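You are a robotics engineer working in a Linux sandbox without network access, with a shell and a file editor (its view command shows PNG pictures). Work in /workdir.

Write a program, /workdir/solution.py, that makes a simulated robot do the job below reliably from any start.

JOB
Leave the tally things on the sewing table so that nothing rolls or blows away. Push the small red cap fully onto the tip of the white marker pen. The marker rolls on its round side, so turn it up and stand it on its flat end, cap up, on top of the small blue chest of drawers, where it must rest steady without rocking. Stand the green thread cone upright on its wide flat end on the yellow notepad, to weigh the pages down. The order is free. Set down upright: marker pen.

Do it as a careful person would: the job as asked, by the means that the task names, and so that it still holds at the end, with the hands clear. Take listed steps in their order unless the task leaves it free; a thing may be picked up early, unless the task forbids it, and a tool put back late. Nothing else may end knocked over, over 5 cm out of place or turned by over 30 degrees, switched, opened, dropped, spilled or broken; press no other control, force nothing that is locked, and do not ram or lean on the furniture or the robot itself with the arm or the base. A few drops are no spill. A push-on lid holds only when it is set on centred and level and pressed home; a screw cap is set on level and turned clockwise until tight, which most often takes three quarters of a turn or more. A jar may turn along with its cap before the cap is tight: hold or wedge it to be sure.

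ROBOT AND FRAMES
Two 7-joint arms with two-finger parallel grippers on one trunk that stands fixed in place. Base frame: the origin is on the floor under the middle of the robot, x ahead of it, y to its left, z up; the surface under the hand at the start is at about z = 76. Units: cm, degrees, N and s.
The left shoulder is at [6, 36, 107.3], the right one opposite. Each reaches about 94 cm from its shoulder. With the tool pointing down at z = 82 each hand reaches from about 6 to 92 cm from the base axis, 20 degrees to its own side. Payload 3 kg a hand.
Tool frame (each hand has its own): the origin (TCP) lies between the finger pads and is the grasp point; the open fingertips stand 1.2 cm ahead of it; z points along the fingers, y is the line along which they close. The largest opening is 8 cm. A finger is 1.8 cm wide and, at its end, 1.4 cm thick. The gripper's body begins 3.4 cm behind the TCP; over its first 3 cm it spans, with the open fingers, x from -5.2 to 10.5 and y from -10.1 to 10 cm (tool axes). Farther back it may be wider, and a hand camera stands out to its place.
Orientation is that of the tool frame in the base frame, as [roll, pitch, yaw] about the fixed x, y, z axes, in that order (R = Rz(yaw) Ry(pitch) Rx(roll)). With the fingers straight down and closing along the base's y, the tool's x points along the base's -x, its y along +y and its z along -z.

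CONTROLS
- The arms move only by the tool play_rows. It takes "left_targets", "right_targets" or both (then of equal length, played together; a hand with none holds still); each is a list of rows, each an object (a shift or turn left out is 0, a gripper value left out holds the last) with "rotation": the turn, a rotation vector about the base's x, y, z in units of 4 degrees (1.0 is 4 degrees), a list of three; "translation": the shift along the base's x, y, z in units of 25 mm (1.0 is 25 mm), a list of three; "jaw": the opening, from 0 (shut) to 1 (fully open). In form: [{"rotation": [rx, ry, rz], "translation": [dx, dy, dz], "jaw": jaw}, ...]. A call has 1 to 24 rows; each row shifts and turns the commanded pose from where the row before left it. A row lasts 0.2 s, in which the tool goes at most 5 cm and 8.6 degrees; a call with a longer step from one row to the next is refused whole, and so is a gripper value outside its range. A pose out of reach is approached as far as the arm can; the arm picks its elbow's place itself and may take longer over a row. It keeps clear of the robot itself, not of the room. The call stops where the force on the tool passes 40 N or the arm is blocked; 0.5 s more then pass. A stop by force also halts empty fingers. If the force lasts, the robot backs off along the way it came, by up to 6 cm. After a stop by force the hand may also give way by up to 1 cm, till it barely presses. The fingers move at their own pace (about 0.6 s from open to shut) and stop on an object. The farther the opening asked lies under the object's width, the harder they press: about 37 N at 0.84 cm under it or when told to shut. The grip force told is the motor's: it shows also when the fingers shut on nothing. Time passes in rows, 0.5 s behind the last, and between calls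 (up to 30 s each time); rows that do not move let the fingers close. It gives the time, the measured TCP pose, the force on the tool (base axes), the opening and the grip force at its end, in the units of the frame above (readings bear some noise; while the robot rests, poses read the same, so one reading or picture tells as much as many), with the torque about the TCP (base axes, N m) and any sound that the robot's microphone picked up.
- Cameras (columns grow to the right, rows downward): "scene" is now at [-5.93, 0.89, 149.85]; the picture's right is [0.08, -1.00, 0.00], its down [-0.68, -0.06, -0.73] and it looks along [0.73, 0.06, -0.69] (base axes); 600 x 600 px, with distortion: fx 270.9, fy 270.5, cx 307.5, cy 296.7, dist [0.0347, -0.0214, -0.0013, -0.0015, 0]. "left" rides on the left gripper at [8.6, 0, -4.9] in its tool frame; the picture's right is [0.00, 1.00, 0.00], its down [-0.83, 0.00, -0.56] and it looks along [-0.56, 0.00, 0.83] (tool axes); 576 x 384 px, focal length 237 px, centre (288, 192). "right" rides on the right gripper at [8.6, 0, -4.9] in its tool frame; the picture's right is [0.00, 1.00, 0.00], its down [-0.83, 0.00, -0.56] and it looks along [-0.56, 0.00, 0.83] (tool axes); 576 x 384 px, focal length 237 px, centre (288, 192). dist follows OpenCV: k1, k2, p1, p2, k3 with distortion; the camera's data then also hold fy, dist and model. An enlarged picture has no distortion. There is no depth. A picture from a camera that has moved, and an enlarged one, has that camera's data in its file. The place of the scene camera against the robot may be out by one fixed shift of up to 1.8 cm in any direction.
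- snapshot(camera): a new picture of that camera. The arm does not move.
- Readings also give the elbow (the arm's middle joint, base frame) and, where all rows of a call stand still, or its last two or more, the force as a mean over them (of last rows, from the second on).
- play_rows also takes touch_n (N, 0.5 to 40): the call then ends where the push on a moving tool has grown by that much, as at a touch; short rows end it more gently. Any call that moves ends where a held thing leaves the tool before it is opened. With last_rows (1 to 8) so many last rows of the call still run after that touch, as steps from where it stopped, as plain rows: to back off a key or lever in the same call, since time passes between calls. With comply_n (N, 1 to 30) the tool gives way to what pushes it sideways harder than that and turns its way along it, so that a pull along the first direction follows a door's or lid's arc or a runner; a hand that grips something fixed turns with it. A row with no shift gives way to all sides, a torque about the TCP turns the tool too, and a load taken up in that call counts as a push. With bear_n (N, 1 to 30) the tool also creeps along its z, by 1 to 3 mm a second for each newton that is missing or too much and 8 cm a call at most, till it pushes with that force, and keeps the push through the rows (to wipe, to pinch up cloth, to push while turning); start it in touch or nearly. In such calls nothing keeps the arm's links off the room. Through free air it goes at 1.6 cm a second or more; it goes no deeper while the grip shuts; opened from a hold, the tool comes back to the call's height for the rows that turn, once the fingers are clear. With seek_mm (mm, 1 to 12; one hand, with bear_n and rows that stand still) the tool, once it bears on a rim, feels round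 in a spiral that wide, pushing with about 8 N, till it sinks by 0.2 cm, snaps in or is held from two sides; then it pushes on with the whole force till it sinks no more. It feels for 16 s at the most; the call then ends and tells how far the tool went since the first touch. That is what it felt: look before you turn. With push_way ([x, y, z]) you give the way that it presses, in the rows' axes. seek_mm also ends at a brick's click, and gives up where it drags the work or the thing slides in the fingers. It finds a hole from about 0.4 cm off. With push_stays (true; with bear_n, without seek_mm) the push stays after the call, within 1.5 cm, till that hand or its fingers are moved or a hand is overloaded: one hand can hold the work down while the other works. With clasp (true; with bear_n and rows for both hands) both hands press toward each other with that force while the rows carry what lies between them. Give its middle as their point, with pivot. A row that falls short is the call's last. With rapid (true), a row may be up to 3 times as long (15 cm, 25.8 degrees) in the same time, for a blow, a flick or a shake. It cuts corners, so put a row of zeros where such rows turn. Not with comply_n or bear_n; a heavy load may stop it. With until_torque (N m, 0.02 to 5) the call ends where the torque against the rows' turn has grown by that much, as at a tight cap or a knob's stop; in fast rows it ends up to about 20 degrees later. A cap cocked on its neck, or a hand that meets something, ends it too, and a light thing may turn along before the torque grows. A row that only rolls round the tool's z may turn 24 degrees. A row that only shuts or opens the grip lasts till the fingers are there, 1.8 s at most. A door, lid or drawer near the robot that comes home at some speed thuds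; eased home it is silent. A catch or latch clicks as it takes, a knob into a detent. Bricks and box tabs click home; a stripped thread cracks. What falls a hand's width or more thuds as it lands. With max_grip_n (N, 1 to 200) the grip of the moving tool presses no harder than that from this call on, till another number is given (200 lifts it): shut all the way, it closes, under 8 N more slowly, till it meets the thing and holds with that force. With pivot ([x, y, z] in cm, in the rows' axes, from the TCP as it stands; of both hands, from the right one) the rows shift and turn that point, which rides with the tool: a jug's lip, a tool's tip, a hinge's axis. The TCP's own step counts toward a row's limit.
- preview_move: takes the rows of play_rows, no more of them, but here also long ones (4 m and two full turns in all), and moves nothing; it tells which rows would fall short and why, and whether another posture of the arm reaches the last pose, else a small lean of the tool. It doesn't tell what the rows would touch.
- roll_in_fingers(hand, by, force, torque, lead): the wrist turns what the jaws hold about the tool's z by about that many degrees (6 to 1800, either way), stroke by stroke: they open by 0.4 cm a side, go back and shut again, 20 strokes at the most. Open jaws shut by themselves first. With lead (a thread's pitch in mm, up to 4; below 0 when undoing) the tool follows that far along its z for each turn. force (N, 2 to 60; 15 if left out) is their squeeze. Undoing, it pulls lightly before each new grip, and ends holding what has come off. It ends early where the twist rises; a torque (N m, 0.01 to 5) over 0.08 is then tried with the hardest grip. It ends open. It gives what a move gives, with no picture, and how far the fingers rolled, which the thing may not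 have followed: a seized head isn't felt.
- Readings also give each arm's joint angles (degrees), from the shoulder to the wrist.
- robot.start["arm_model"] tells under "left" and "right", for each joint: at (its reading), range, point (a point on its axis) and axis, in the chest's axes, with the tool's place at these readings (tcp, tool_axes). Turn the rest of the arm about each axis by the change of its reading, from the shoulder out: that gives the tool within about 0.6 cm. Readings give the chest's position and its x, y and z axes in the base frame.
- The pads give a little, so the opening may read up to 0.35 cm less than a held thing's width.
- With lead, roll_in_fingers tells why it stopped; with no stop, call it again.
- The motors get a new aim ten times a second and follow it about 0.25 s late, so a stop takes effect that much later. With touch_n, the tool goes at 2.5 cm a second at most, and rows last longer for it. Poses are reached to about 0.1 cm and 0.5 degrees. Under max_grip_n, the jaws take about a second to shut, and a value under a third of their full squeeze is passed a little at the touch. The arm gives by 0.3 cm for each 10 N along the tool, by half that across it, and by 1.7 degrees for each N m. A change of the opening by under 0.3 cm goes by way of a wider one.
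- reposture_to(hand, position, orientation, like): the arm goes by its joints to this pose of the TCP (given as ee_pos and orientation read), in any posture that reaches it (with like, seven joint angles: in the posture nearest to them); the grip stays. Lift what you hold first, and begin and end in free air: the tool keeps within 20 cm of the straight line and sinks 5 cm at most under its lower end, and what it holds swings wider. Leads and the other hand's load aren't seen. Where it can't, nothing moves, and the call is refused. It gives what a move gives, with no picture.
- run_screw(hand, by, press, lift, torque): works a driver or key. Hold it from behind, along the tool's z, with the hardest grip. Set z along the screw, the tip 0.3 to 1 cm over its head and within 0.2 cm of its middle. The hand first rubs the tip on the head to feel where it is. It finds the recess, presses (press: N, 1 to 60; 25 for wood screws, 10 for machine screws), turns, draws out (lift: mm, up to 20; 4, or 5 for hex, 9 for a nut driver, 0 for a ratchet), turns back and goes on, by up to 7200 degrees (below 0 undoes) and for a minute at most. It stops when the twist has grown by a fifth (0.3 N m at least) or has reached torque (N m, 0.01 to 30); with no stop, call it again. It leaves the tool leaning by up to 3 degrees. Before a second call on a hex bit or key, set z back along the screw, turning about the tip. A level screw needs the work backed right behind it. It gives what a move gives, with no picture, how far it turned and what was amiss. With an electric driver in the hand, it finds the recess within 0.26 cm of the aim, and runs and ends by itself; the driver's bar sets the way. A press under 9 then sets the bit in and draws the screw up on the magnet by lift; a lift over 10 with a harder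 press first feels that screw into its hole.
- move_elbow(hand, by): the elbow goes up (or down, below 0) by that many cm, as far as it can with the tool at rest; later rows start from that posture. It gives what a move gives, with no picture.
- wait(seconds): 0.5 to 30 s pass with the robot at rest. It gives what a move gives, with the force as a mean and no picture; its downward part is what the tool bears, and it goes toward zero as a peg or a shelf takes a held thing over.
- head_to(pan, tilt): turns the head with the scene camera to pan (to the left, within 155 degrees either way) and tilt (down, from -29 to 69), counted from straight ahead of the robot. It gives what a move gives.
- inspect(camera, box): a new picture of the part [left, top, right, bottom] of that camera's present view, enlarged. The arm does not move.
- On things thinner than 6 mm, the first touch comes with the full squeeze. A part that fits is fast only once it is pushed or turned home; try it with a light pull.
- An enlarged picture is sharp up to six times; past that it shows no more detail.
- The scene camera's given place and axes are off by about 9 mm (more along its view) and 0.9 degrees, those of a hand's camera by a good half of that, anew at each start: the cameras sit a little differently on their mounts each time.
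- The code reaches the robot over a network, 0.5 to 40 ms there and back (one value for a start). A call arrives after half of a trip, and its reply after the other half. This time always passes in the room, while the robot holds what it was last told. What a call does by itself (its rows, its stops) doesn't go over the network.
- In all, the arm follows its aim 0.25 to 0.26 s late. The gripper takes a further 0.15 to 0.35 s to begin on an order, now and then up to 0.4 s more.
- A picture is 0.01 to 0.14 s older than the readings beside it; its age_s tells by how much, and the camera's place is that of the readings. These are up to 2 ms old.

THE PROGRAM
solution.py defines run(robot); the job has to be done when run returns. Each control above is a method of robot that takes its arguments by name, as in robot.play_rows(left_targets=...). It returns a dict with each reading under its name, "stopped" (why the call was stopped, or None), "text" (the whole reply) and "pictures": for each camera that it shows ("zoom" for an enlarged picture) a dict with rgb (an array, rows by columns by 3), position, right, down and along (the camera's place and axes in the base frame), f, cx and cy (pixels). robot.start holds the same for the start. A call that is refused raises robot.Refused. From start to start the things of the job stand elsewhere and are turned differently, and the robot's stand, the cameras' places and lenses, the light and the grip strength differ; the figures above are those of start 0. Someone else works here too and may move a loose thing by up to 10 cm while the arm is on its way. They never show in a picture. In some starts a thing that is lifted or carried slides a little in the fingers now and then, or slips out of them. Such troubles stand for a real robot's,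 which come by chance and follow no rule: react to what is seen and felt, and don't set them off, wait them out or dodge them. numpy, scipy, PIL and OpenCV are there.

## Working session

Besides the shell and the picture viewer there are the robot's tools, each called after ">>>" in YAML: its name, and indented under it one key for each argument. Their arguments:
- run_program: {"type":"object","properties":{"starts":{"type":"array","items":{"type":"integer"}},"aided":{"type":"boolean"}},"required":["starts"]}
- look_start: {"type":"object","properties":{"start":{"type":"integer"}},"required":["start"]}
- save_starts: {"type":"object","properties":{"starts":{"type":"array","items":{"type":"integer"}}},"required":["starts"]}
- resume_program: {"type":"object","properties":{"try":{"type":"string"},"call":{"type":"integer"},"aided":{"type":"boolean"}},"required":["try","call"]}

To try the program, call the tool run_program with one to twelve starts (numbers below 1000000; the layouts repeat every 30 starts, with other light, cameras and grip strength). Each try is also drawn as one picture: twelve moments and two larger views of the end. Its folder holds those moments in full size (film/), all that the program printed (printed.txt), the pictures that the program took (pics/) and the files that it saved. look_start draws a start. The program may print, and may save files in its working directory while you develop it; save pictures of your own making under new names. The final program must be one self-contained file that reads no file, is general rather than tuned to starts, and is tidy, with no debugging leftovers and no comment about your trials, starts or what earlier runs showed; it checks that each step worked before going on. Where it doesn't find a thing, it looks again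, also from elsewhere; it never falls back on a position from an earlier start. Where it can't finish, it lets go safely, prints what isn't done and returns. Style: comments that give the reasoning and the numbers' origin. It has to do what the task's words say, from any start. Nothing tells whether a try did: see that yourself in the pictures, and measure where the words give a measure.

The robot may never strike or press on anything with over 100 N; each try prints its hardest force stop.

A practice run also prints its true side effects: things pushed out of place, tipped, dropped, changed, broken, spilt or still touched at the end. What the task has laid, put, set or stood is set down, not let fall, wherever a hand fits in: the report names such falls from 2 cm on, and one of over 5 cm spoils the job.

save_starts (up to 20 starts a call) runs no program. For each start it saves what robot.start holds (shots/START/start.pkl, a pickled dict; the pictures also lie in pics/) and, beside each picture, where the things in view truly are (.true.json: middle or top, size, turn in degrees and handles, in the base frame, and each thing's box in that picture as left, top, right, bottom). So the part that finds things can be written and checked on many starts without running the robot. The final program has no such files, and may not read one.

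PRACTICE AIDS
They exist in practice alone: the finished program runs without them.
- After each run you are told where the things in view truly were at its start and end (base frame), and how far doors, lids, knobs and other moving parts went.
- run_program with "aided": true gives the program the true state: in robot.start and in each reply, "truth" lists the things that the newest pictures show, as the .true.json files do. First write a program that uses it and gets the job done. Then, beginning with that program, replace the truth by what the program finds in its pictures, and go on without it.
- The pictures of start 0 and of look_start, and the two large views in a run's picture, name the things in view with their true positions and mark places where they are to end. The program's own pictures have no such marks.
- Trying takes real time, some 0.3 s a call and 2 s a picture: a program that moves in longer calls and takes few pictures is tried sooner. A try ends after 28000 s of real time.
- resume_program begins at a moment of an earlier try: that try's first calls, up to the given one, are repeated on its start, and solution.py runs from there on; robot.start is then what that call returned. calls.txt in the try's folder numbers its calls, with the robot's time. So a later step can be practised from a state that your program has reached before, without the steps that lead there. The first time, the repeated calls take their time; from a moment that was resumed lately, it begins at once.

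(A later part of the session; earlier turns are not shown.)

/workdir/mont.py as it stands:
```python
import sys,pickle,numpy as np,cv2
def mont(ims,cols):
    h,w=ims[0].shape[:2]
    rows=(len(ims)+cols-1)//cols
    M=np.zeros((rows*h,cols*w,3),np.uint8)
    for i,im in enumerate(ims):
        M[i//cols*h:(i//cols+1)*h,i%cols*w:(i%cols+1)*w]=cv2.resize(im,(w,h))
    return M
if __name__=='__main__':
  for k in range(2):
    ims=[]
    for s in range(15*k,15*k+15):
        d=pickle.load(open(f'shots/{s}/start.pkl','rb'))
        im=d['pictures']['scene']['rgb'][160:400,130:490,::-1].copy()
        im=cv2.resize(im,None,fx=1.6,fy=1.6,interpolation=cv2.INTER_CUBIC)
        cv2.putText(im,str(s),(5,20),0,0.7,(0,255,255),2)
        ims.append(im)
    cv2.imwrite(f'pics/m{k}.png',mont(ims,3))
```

View /workdir/pics/m0.png

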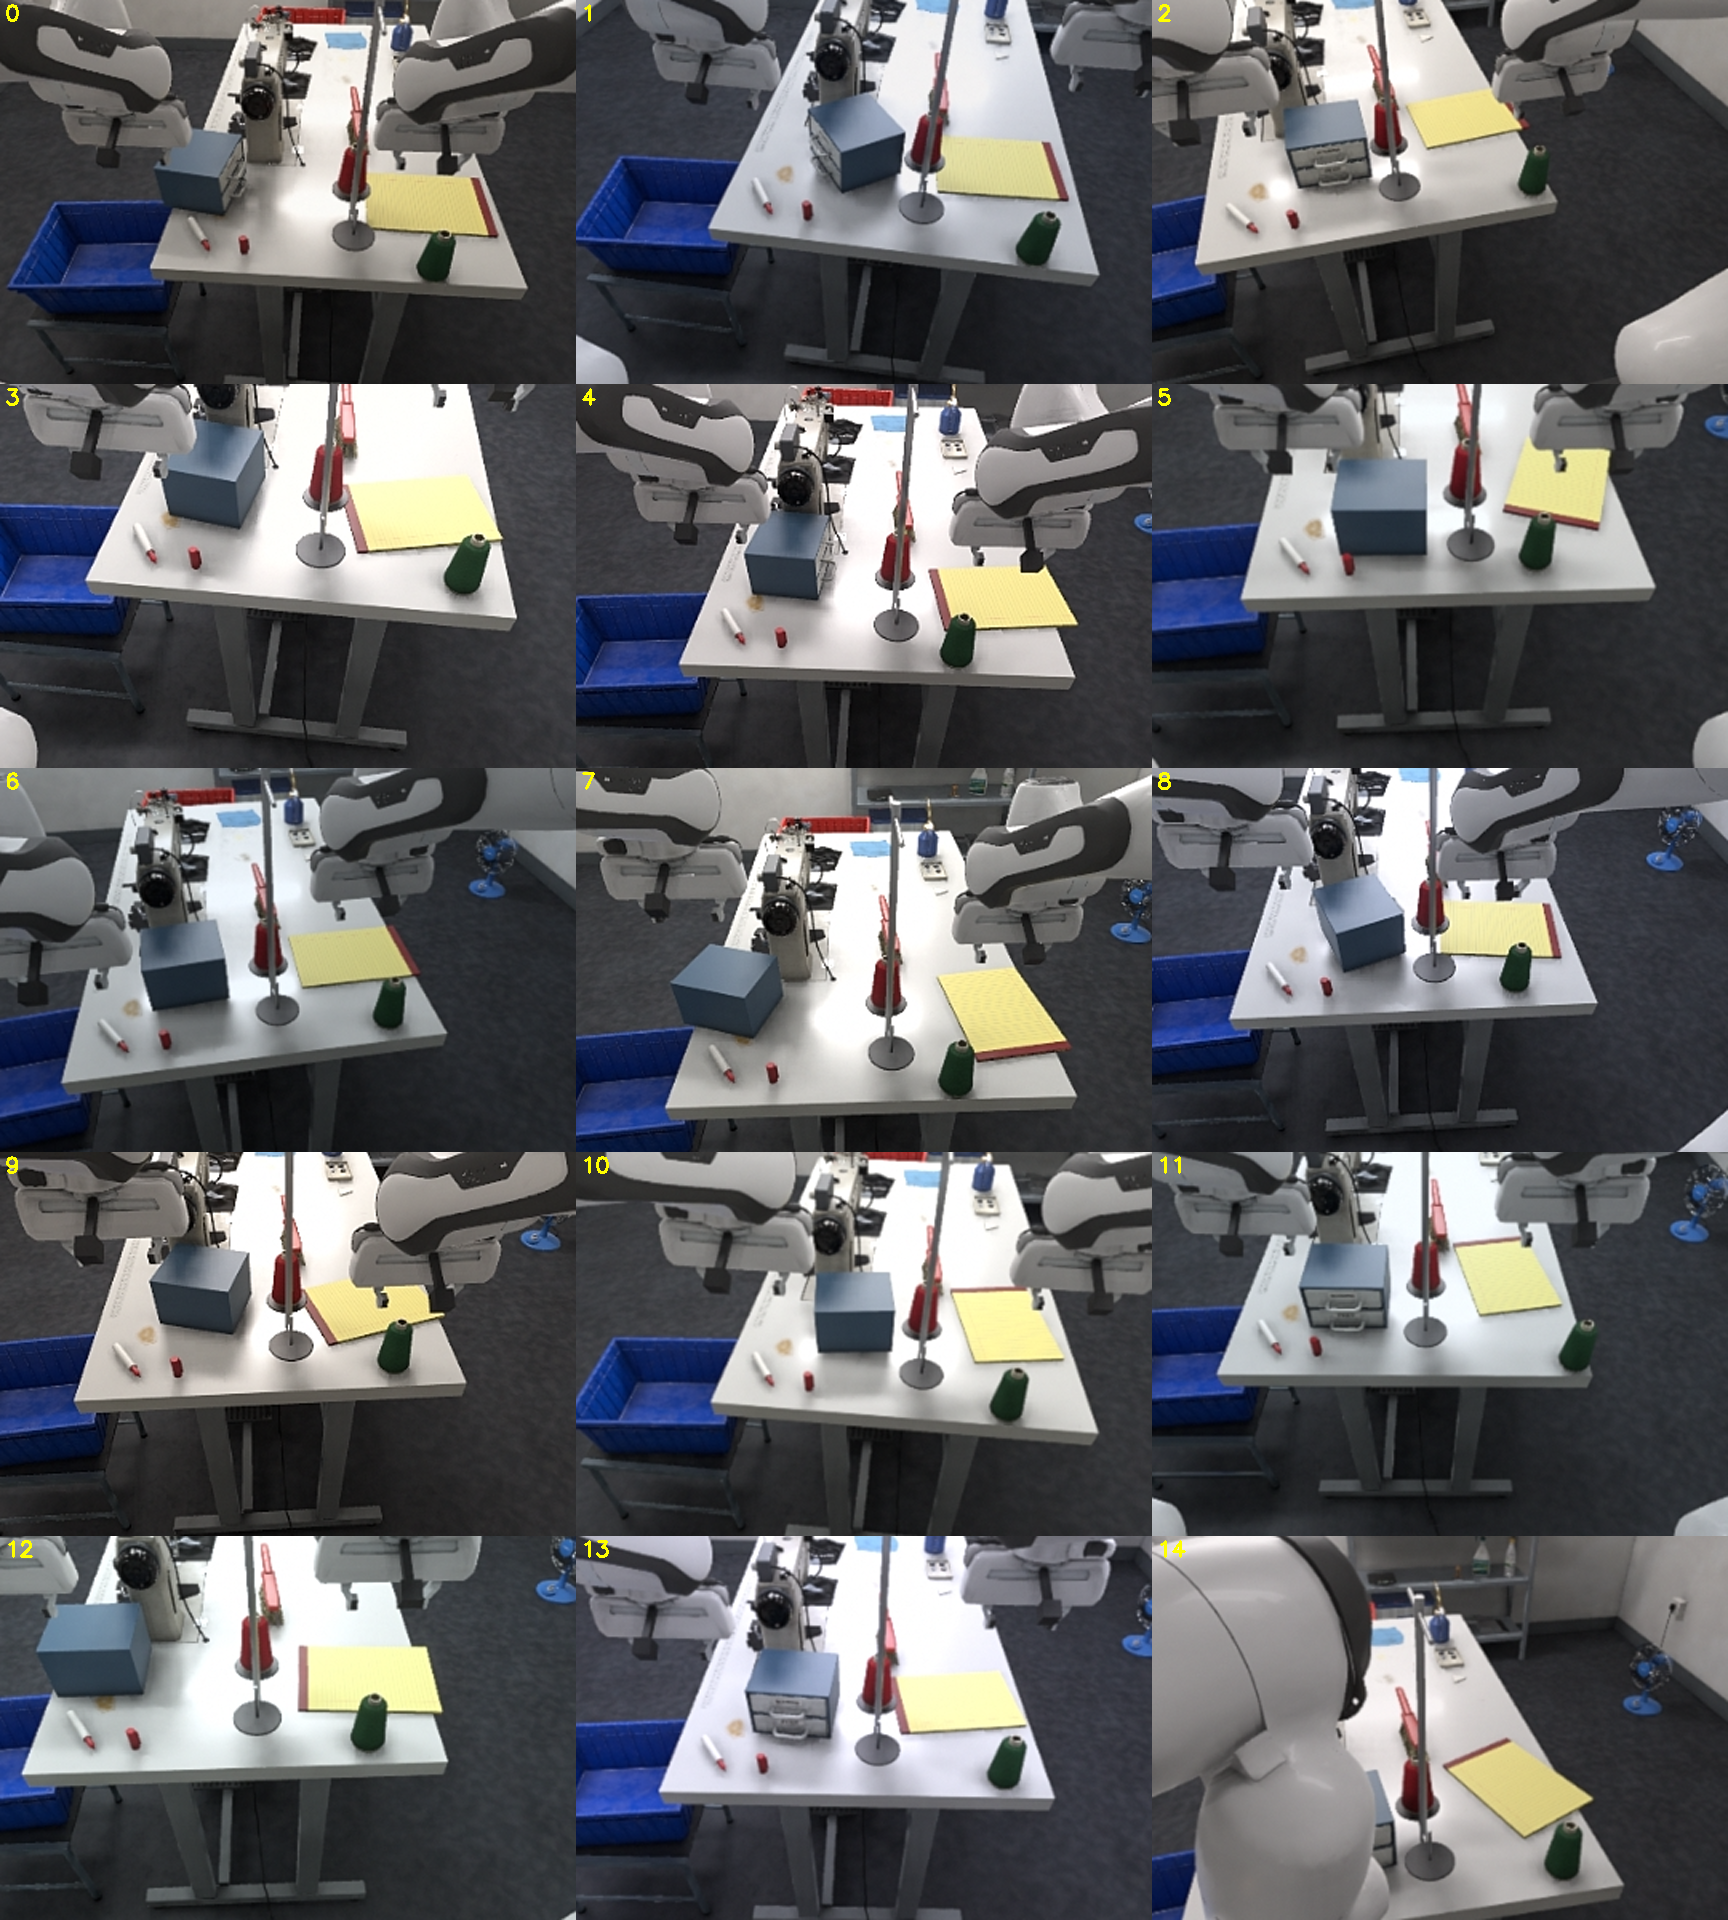

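View /workdir/pics/m1.png

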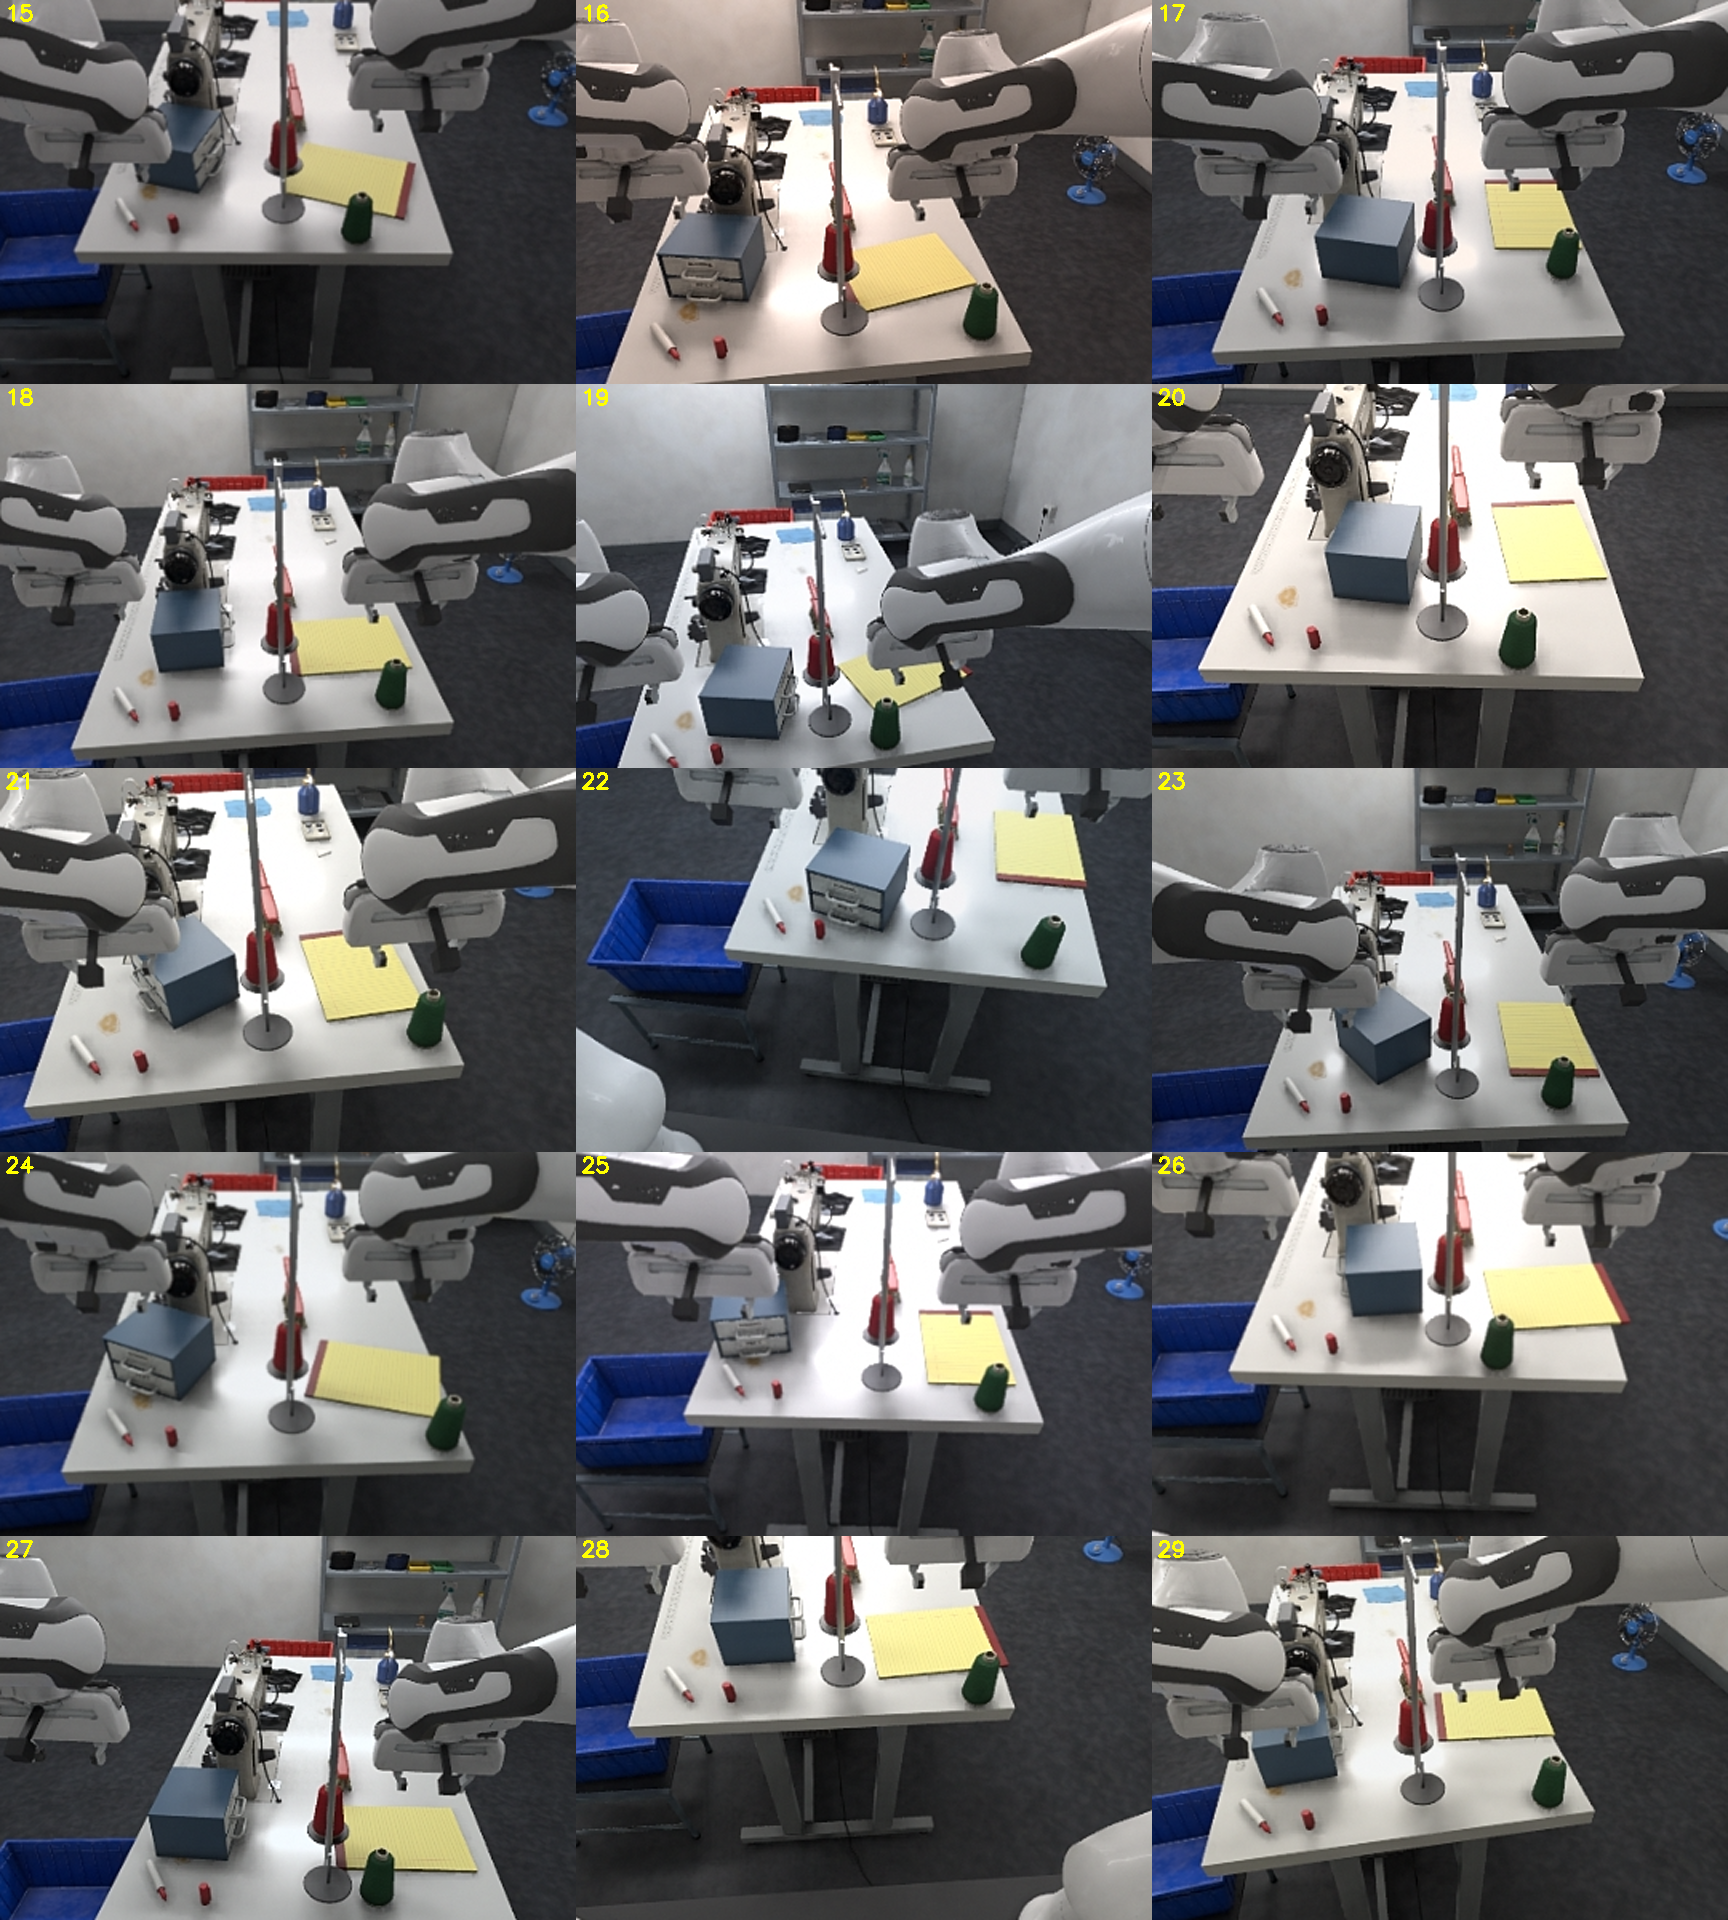

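>>> look_start:
  start: 14

```text
time: 0.0
left_ee_pos: [6.88, 77.97, 107.84]
left_orientation: [-180.0, 0.0, -180.0]
left_force: [-1.3, -0.9, -0.6]
left_wrist_torque: [0.05, -0.01, 0.0]
left_opening: 8.0
left_grip_force: 0.2
left_joint angles: [-81.5, -22.7, -6.9, 141.1, -3.0, 61.5, -86.4]
left_elbow: [4.44, 31.94, 139.54]
right_ee_pos: [69.43, -36.0, 107.86]
right_orientation: [-180.0, 0.0, -180.0]
right_force: [0.7, -0.2, -0.7]
right_wrist_torque: [0.0, 0.0, 0.02]
right_opening: 8.01
right_grip_force: 0.1
right_joint angles: [-0.1, 14.8, 0.2, 97.9, 0.0, 67.3, 0.0]
right_elbow: [21.96, -35.86, 135.88]
chest position: [-0.0, -0.0, 107.3]
chest axes: [[1.0, 0.0, 0.0], [0.0, 1.0, 0.0], [0.0, 0.0, 1.0]]
head pan, tilt: [34.4, 36.5]
pictures: runs/003_start14/pics/000_scene.png, runs/003_start14/pics/000_right.png, runs/003_start14/pics/000_left.png
```

View /workdir/runs/003_start14/pics/000_scene.png

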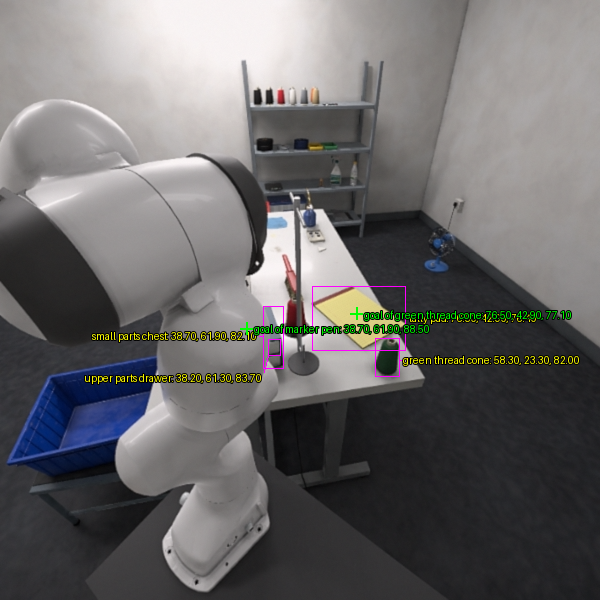

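View /workdir/runs/003_start14/pics/000_left.png

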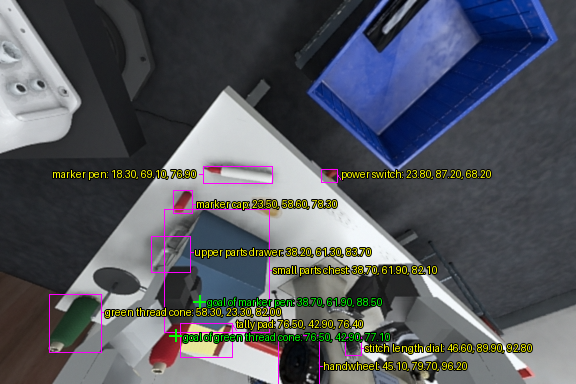

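View /workdir/runs/003_start14/pics/000_right.png

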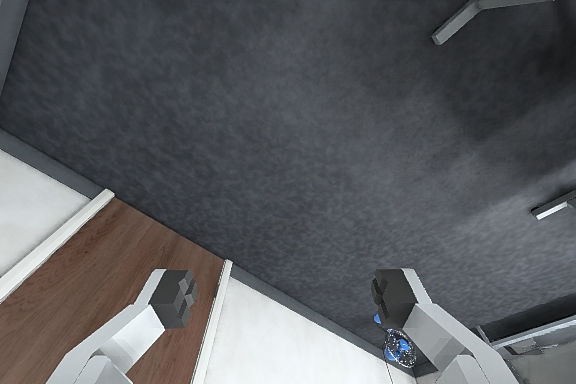

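```bash
cd /workdir; cat > lib0.py <<'E'
import numpy as np, cv2, pickle
from scipy.spatial.transform import Rotation as Rot
Z=np.array([0,0,1.])
def unit(v): v=np.asarray(v,float); return v/np.linalg.norm(v)
def frame(z,x):
    z=unit(z); x=unit(np.asarray(x,float)-z*np.dot(x,z)); return np.column_stack([x,np.cross(z,x),z])
def hd(a): return np.array([np.cos(np.radians(a)),np.sin(np.radians(a)),0])
class B:
    def __init__(s,robot): s.r=robot; s.last=robot.start; s.log=[]
    def pose(s,h): return np.array(s.last[h+'_ee_pos']),Rot.from_euler('xyz',s.last[h+'_orientation'],degrees=True).as_matrix()
    def call(s,name,**k):
        r=getattr(s.r,name)(**k)
        if 'left_ee_pos' in r: s.last=r
        return r
    def move(s,h,p=None,R=None,jaw=None,step=4.,turn=7.,still=0,**k):
        p0,R0=s.pose(h)
        p=p0 if p is None else np.asarray(p,float); R=R0 if R is None else R
        rv=np.degrees(Rot.from_matrix(R@R0.T).as_rotvec())
        n=int(max(1,np.ceil(np.linalg.norm(p-p0)/step),np.ceil(np.linalg.norm(rv)/turn)))
        row={'translation':list((p-p0)/n/2.5),'rotation':list(rv/n/4)}
        if jaw is not None: row['jaw']=jaw
        rows=[dict(row) for _ in range(n)]+[{'translation':[0,0,0]} for _ in range(still)]
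        for i in range(0,len(rows),24):
            r=s.call('play_rows',**{h+'_targets':rows[i:i+24]},**k)
            if r['stopped']: break
        p1,R1=s.pose(h)
        print(h,'t',r['time'],'to',np.round(p,2),'err',np.round(p1-p,2),'rot %.2f'%np.degrees(Rot.from_matrix(R1@R.T).magnitude()),'F',r[h+'_force'],'open',r[h+'_opening'],r[h+'_grip_force'],'q',r[h+'_joint angles'],r['stopped'])
        return r
    def snap(s,c,box=None):
        r=s.call('snapshot',camera=c) if box is None else s.call('inspect',camera=c,box=[int(b) for b in box])
        pic=r['pictures'][c if box is None else 'zoom']; s.log.append((c,pic,dict((k,v) for k,v in s.last.items() if k!='pictures'),r.get('truth')))
        return pic
    def save(s): pickle.dump(s.log,open('log.pkl','wb'))
def proj(pic,P):
    d=np.asarray(P,float)-pic['position']; z=d@pic['along']
    return np.stack([pic['cx']+pic['f']*(d@pic['right'])/z,pic['cy']+pic['f']*(d@pic['down'])/z],-1)
def boxat(pic,P,h):
    u,v=proj(pic,P); return [max(0,u-h*1.5),max(0,v-h),min(576,u+h*1.5),min(384,v+h)]
E
cat lib0.py > solution.py; cat >> solution.py <<'E'
def run(robot):
    b=B(robot)
    T={t['name']:t for t in robot.start['truth']}
    cap=np.array(T['marker cap']['centre']); pen=np.array(T['marker pen']['centre'])
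    D=frame(-Z,[-1,0,0])
    r=b.move('left',cap+[0,0,14],D)
    print(r.keys(), r['pictures'].keys()); print(r['text'])
    p=b.snap('left'); r=b.snap('left',boxat(p,cap,40)); print({k:v for k,v in r.items() if k!='rgb'}, r['rgb'].shape)
    b.snap('left',boxat(p,pen,80))
    b.move('left',cap+[0,0,6],D)
    p=b.snap('left'); b.snap('left',boxat(p,cap,60))
    b.move('left',pen+[-3,0,16],D)
    p=b.snap('left'); b.snap('left',boxat(p,pen,80))
    b.move('left',[45,40,110],D)
    b.move('right',[45,-45,110],D)
    b.call('head_to',pan=0,tilt=40)
    p=b.snap('scene'); r=b.snap('scene',[200,150,450,400]);print({k:v for k,v in r.items() if k!='rgb'}, r['rgb'].shape)
    b.move('left',[40,30,110],frame([1,-1,-0.3],[0,0,1]))
    b.snap('left')
    print(robot.preview_move(left_targets=[{'translation':[30,0,0]}]))
    b.save()
E
```

```text
(no output)
```

>>> run_program:
  starts: [0]
  aided: true

```text
start 0: the program ran to its end; ended at 14 s after 18 calls; force stops 0; side effects: none; picture: runs/004_start0/film.png
truly, at the start (base frame, cm): marker pen middle [61.9, 25.9, 76.9], turned 124.0 degrees; small parts chest middle [79.3, 28.1, 82.1], turned -99.0 degrees; green thread cone middle [54.9, -26.2, 82.0], turned -90.0 degrees; tally pad middle [77.0, -28.2, 76.4], turned 179.0 degrees; red thread cone middle [73.5, -9.0, 89.0], turned 180.0 degrees; marker cap middle [58.0, 14.8, 78.3], turned 180.0 degrees; upper parts drawer middle [79.2, 27.3, 83.7], slid to 0.0 (shut 0.0, open 11.0); lower parts drawer middle [79.2, 27.3, 77.9], slid to 0.0 (shut 0.0, open 11.0); handwheel middle [88.3, 14.5, 96.2], turned to 0.0 degrees (shut 0.0, open 360.0); stitch length dial middle [96.5, 20.6, 92.8], turned to -15.0 degrees (shut -105.0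, open 105.0)
truly, at the end (base frame, cm): marker pen middle [61.9, 25.9, 76.9], turned 124.0 degrees; small parts chest middle [79.3, 28.1, 82.1], turned -99.0 degrees; green thread cone middle [54.9, -26.2, 82.0], turned -90.0 degrees; tally pad middle [77.0, -28.2, 76.4], turned 179.0 degrees; marker cap middle [58.0, 14.8, 78.3], turned 180.0 degrees
truly, parts that move: upper parts drawer slides from 0 (shut) to 110 (open) mm: 0 at the start, 0 to 0 on the way, 0 at the end; lower parts drawer slides from 0 (shut) to 110 (open) mm: 0 at the start, 0 to 0 on the way, 0 at the end; handwheel turns from 0 (shut) to 360 (open) degrees: 0 at the start, 0 to 0 on the way, 0 at the end; stitch length dial turns from -105 (shut) to 105 (open) degrees: -15 at the start, -15 to -15 on the way, -15 at the end; reverse lever turns from 0 (shut) to 25 (open) degrees: -0 at the start, -0 to -0 on the way, -0 at the end
left joints allow a turn about the tool's z of: [270.0, -100.0]
chest position: [-0.05, -0.01, 107.32]
chest axes: [[1.0, 0.0, 0.0001], [0.0, 1.0, -0.0001], [-0.0001, 0.0001, 1.0]]
head pan, tilt: [4.9, 43.3]
{'position': array([49.26, 14.8 , 97.37]), 'right': array([2.0e-04, 1.0e+00, 2.1e-03]), 'down': array([ 0.8264, -0.0013,  0.563 ]), 'along': array([ 0.563 ,  0.0016, -0.8264]), 'f': 1136.7, 'cx': 292.8, 'cy': 388.8, 'age_s': 0.027} (384, 576, 3)
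left t 3.0 to [58.  14.8 84.3] err [ 0.03 -0.04 -0.05] rot 0.00 F [-0.6, 0.4, 0.6] open 7.99 0.1 q [12.3, 23.6, 9.6, 124.6, -7.2, 32.3, 27.1] None
left t 4.4 to [58.9 25.9 92.9] err [ 0.19 -0.06 -0.09] rot 0.14 F [0.8, -0.5, -0.7] open 7.99 0.0 q [2.7, 10.3, 8.1, 128.6, -2.0, 41.2, 12.1] None
left t 6.4 to [ 45.  40. 110.] err [-0.03  0.04 -0.05] rot 0.25 F [0.6, -0.3, 0.1] open 7.99 0.1 q [-4.6, -29.0, -1.2, 143.3, -0.5, 65.5, -5.6] None
right t 8.5 to [ 45. -45. 110.] err [-0.02  0.05  0.03] rot 0.22 F [0.1, 1.4, -0.5] open 7.96 0.1 q [-0.3, -28.0, -11.4, 141.9, -5.7, 65.7, -8.1] None
{'position': array([-5.5400e+00,  1.0000e-02,  1.5045e+02]), 'right': array([ 0.0013, -1.    ,  0.    ]), 'down': array([-0.6427, -0.0008, -0.7661]), 'along': array([ 0.7661,  0.001 , -0.6427]), 'f': 654.0, 'cx': 257.8, 'cy': 351.0, 'age_s': 0.045} (600, 600, 3)
left t 14.3 to [ 40.  30. 110.] err [0.41 0.63 0.07] rot 10.88 F [0.9, -0.5, 0.1] open 7.99 0.0 q [-21.2, -51.1, 4.6, 173.8, 90.2, 67.2, 54.1] None
{'stopped': None, 'text': 'left hand would fall short: row 1 (row 1: the arm is stretched; short by 18.7 cm and 0.0 degrees; no clear posture reaches the last pose from here)', 'left hand would fall short': 'row 1 (row 1: the arm is stretched; short by 18.7 cm and 0.0 degrees; no clear posture reaches the last pose from here)', 'truth': [{'name': 'marker pen', 'centre': [61.9, 25.9, 76.9], 'size': [1.8, 1.8, 12.2], 'yaw': 124.0, 'tilt': 90, 'foot_top_z': [75.6, 78.1]}, {'name': 'small parts chest', 'centre': [79.3, 28.1, 82.1], 'size': [16.0, 18.0, 12.2], 'yaw': -99.0, 'tilt': 0, 'foot_top_z': [76.0, 88.2]}, {'name': 'green thread cone', 'centre': [54.9, -26.2, 82.0], 'size': [6.8, 6.8, 12.0], 'yaw': -90.0, 'tilt': 0, 'foot_top_z': [76.0, 88.0]}, {'name': 'tally pad', 'centre': [77.0,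 -28.2, 76.4], 'size': [21.0, 29.7, 0.8], 'yaw': 179.0, 'tilt': 0, 'foot_top_z': [76.0, 76.8]}, {'name': 'marker cap', 'centre': [58.0, 14.8, 78.3], 'size': [1.8, 2.2, 4.7], 'yaw': 180.0, 'tilt': 0, 'foot_top_z': [76.0, 80.7]}], 'pictures': {}}
```

```bash
cd /workdir; ls runs/004_start0 runs/004_start0/pics; cat runs/004_start0/printed.txt | cut -c1-400; cat runs/004_start0/calls.txt | cut -c1-200
cat > show.py <<'E'
import sys,pickle,cv2,numpy as np
from mont import mont
log=pickle.load(open(sys.argv[1]+'/log.pkl','rb'))
idx=[int(a) for a in sys.argv[3:]] or range(len(log))
ims=[]
for i in idx:
    im=log[i][1]['rgb'][:,:,::-1].copy()
    if im.shape[0]!=384:
        s=min(384/im.shape[0],576/im.shape[1]); im=cv2.resize(im,None,fx=s,fy=s); M=np.zeros((384,576,3),np.uint8); M[:im.shape[0],:im.shape[1]]=im; im=M
    cv2.putText(im,str(i),(5,20),0,0.7,(0,255,255),2); ims.append(im)
cv2.imwrite('pics/show.png',mont(ims,int(sys.argv[2])))
E
python3 show.py runs/004_start0 3
```

```text
runs/004_start0:
calls.txt
film
film.png
log.pkl
pics
printed.txt
solution.py

runs/004_start0/pics:
000_left.json
000_left.png
000_right.json
000_right.png
000_scene.json
000_scene.png
002_left.json
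002_left.png
003_zoom.json
003_zoom.png
004_zoom.json
004_zoom.png
006_left.json
006_left.png
007_zoom.json
007_zoom.png
009_left.json
009_left.png
010_zoom.json
010_zoom.png
015_scene.json
015_scene.png
016_zoom.json
016_zoom.png
018_left.json
018_left.png
left t 1.8 to [58.  14.8 92.3] err [-0.16  0.04  0.14] rot 0.14 F [0.0, -0.3, 1.1] open 7.99 0.1 q [11.1, 13.7, 11.3, 124.4, -4.1, 42.3, 25.0] None
dict_keys(['stopped', 'text', 'time', 'left_ee_pos', 'left_orientation', 'left_force', 'left_wrist_torque', 'left_opening', 'left_grip_force', 'left_joint angles', 'left_elbow', 'right_ee_pos', 'right_orientation', 'right_force', 'right_wrist_torque', 'right_opening', 'right_grip_force', 'right_joint angles', 'right_elbow', "left joints allow a turn about the tool's z of", 'chest position', 'chest
time: 1.8
left_ee_pos: [57.84, 14.84, 92.44]
left_orientation: [179.9, -0.1, -180.0]
left_force: [0.0, -0.3, 1.1]
left_wrist_torque: [0.02, 0.0, 0.01]
left_opening: 7.99
left_grip_force: 0.1
left_joint angles: [11.1, 13.7, 11.3, 124.4, -4.1, 42.3, 25.0]
left_elbow: [20.9, 31.36, 136.04]
right_ee_pos: [57.3, -20.08, 103.1]
right_orientation: [-180.0, 0.0, -180.0]
right_force: [-0.5, 0.0, -0.1]
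right_wrist_torque: [0.0, 0.01, 0.0]
right_opening: 7.96
right_grip_force: 0.0
right_joint angles: [12.8, 0.7, 4.4, 123.9, -0.1, 55.4, 17.3]
right_elbow: [14.47, -33.46, 138.8]
left joints allow a turn about the tool's z of: [270.0, -100.0]
chest position: [-0.05, -0.01, 107.32]
chest axes: [[1.0, 0.0, 0.0001], [0.0, 1.0, -0.0001], [-0.0001, 0.0001, 1.0]]
head pan, tilt: [4.9, 43.3]
{'position': array([49.26, 14.8 , 97.37]), 'right': array([2.0e-04, 1.0e+00, 2.1e-03]), 'down': array([ 0.8264, -0.0013,  0.563 ]), 'along': array([ 0.563 ,  0.0016, -0.8264]), 'f': 1136.7, 'cx': 292.8, 'cy': 388.8, 'age_s': 0.027} (384, 576, 3)
left t 3.0 to [58.  14.8 84.3] err [ 0.03 -0.04 -0.05] rot 0.00 F [-0.6, 0.4, 0.6] open 7.99 0.1 q [12.3, 23.6, 9.6, 124.6, -7.2, 32.3, 27.1] None
left t 4.4 to [58.9 25.9 92.9] err [ 0.19 -0.06 -0.09] rot 0.14 F [0.8, -0.5, -0.7] open 7.99 0.0 q [2.7, 10.3, 8.1, 128.6, -2.0, 41.2, 12.1] None
left t 6.4 to [ 45.  40. 110.] err [-0.03  0.04 -0.05] rot 0.25 F [0.6, -0.3, 0.1] open 7.99 0.1 q [-4.6, -29.0, -1.2, 143.3, -0.5, 65.5, -5.6] None
right t 8.5 to [ 45. -45. 110.] err [-0.02  0.05  0.03] rot 0.22 F [0.1, 1.4, -0.5] open 7.96 0.1 q [-0.3, -28.0, -11.4, 141.9, -5.7, 65.7, -8.1] None
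{'position': array([-5.5400e+00,  1.0000e-02,  1.5045e+02]), 'right': array([ 0.0013, -1.    ,  0.    ]), 'down': array([-0.6427, -0.0008, -0.7661]), 'along': array([ 0.7661,  0.001 , -0.6427]), 'f': 654.0, 'cx': 257.8, 'cy': 351.0, 'age_s': 0.045} (600, 600, 3)
left t 14.3 to [ 40.  30. 110.] err [0.41 0.63 0.07] rot 10.88 F [0.9, -0.5, 0.1] open 7.99 0.0 q [-21.2, -51.1, 4.6, 173.8, 90.2, 67.2, 54.1] None
{'stopped': None, 'text': 'left hand would fall short: row 1 (row 1: the arm is stretched; short by 18.7 cm and 0.0 degrees; no clear posture reaches the last pose from here)', 'left hand would fall short': 'row 1 (row 1: the arm is stretched; short by 18.7 cm and 0.0 degrees; no clear posture reaches the last pose from here)', 'truth': [{'name': 'marker pen', 'centre': [61.9, 25.9, 76.9], 'size':
1 1.8 s play_rows
2 1.8 s snapshot
3 1.8 s inspect
4 1.9 s inspect
5 3.0 s play_rows
6 3.0 s snapshot
7 3.1 s inspect
8 4.4 s play_rows
9 4.4 s snapshot
10 4.5 s inspect
11 6.4 s play_rows
12 8.5 s play_rows
13 9.6 s head_to
14 9.7 s snapshot
15 9.7 s inspect
16 14.3 s play_rows
17 14.3 s snapshot
18 14.3 s preview_move
```

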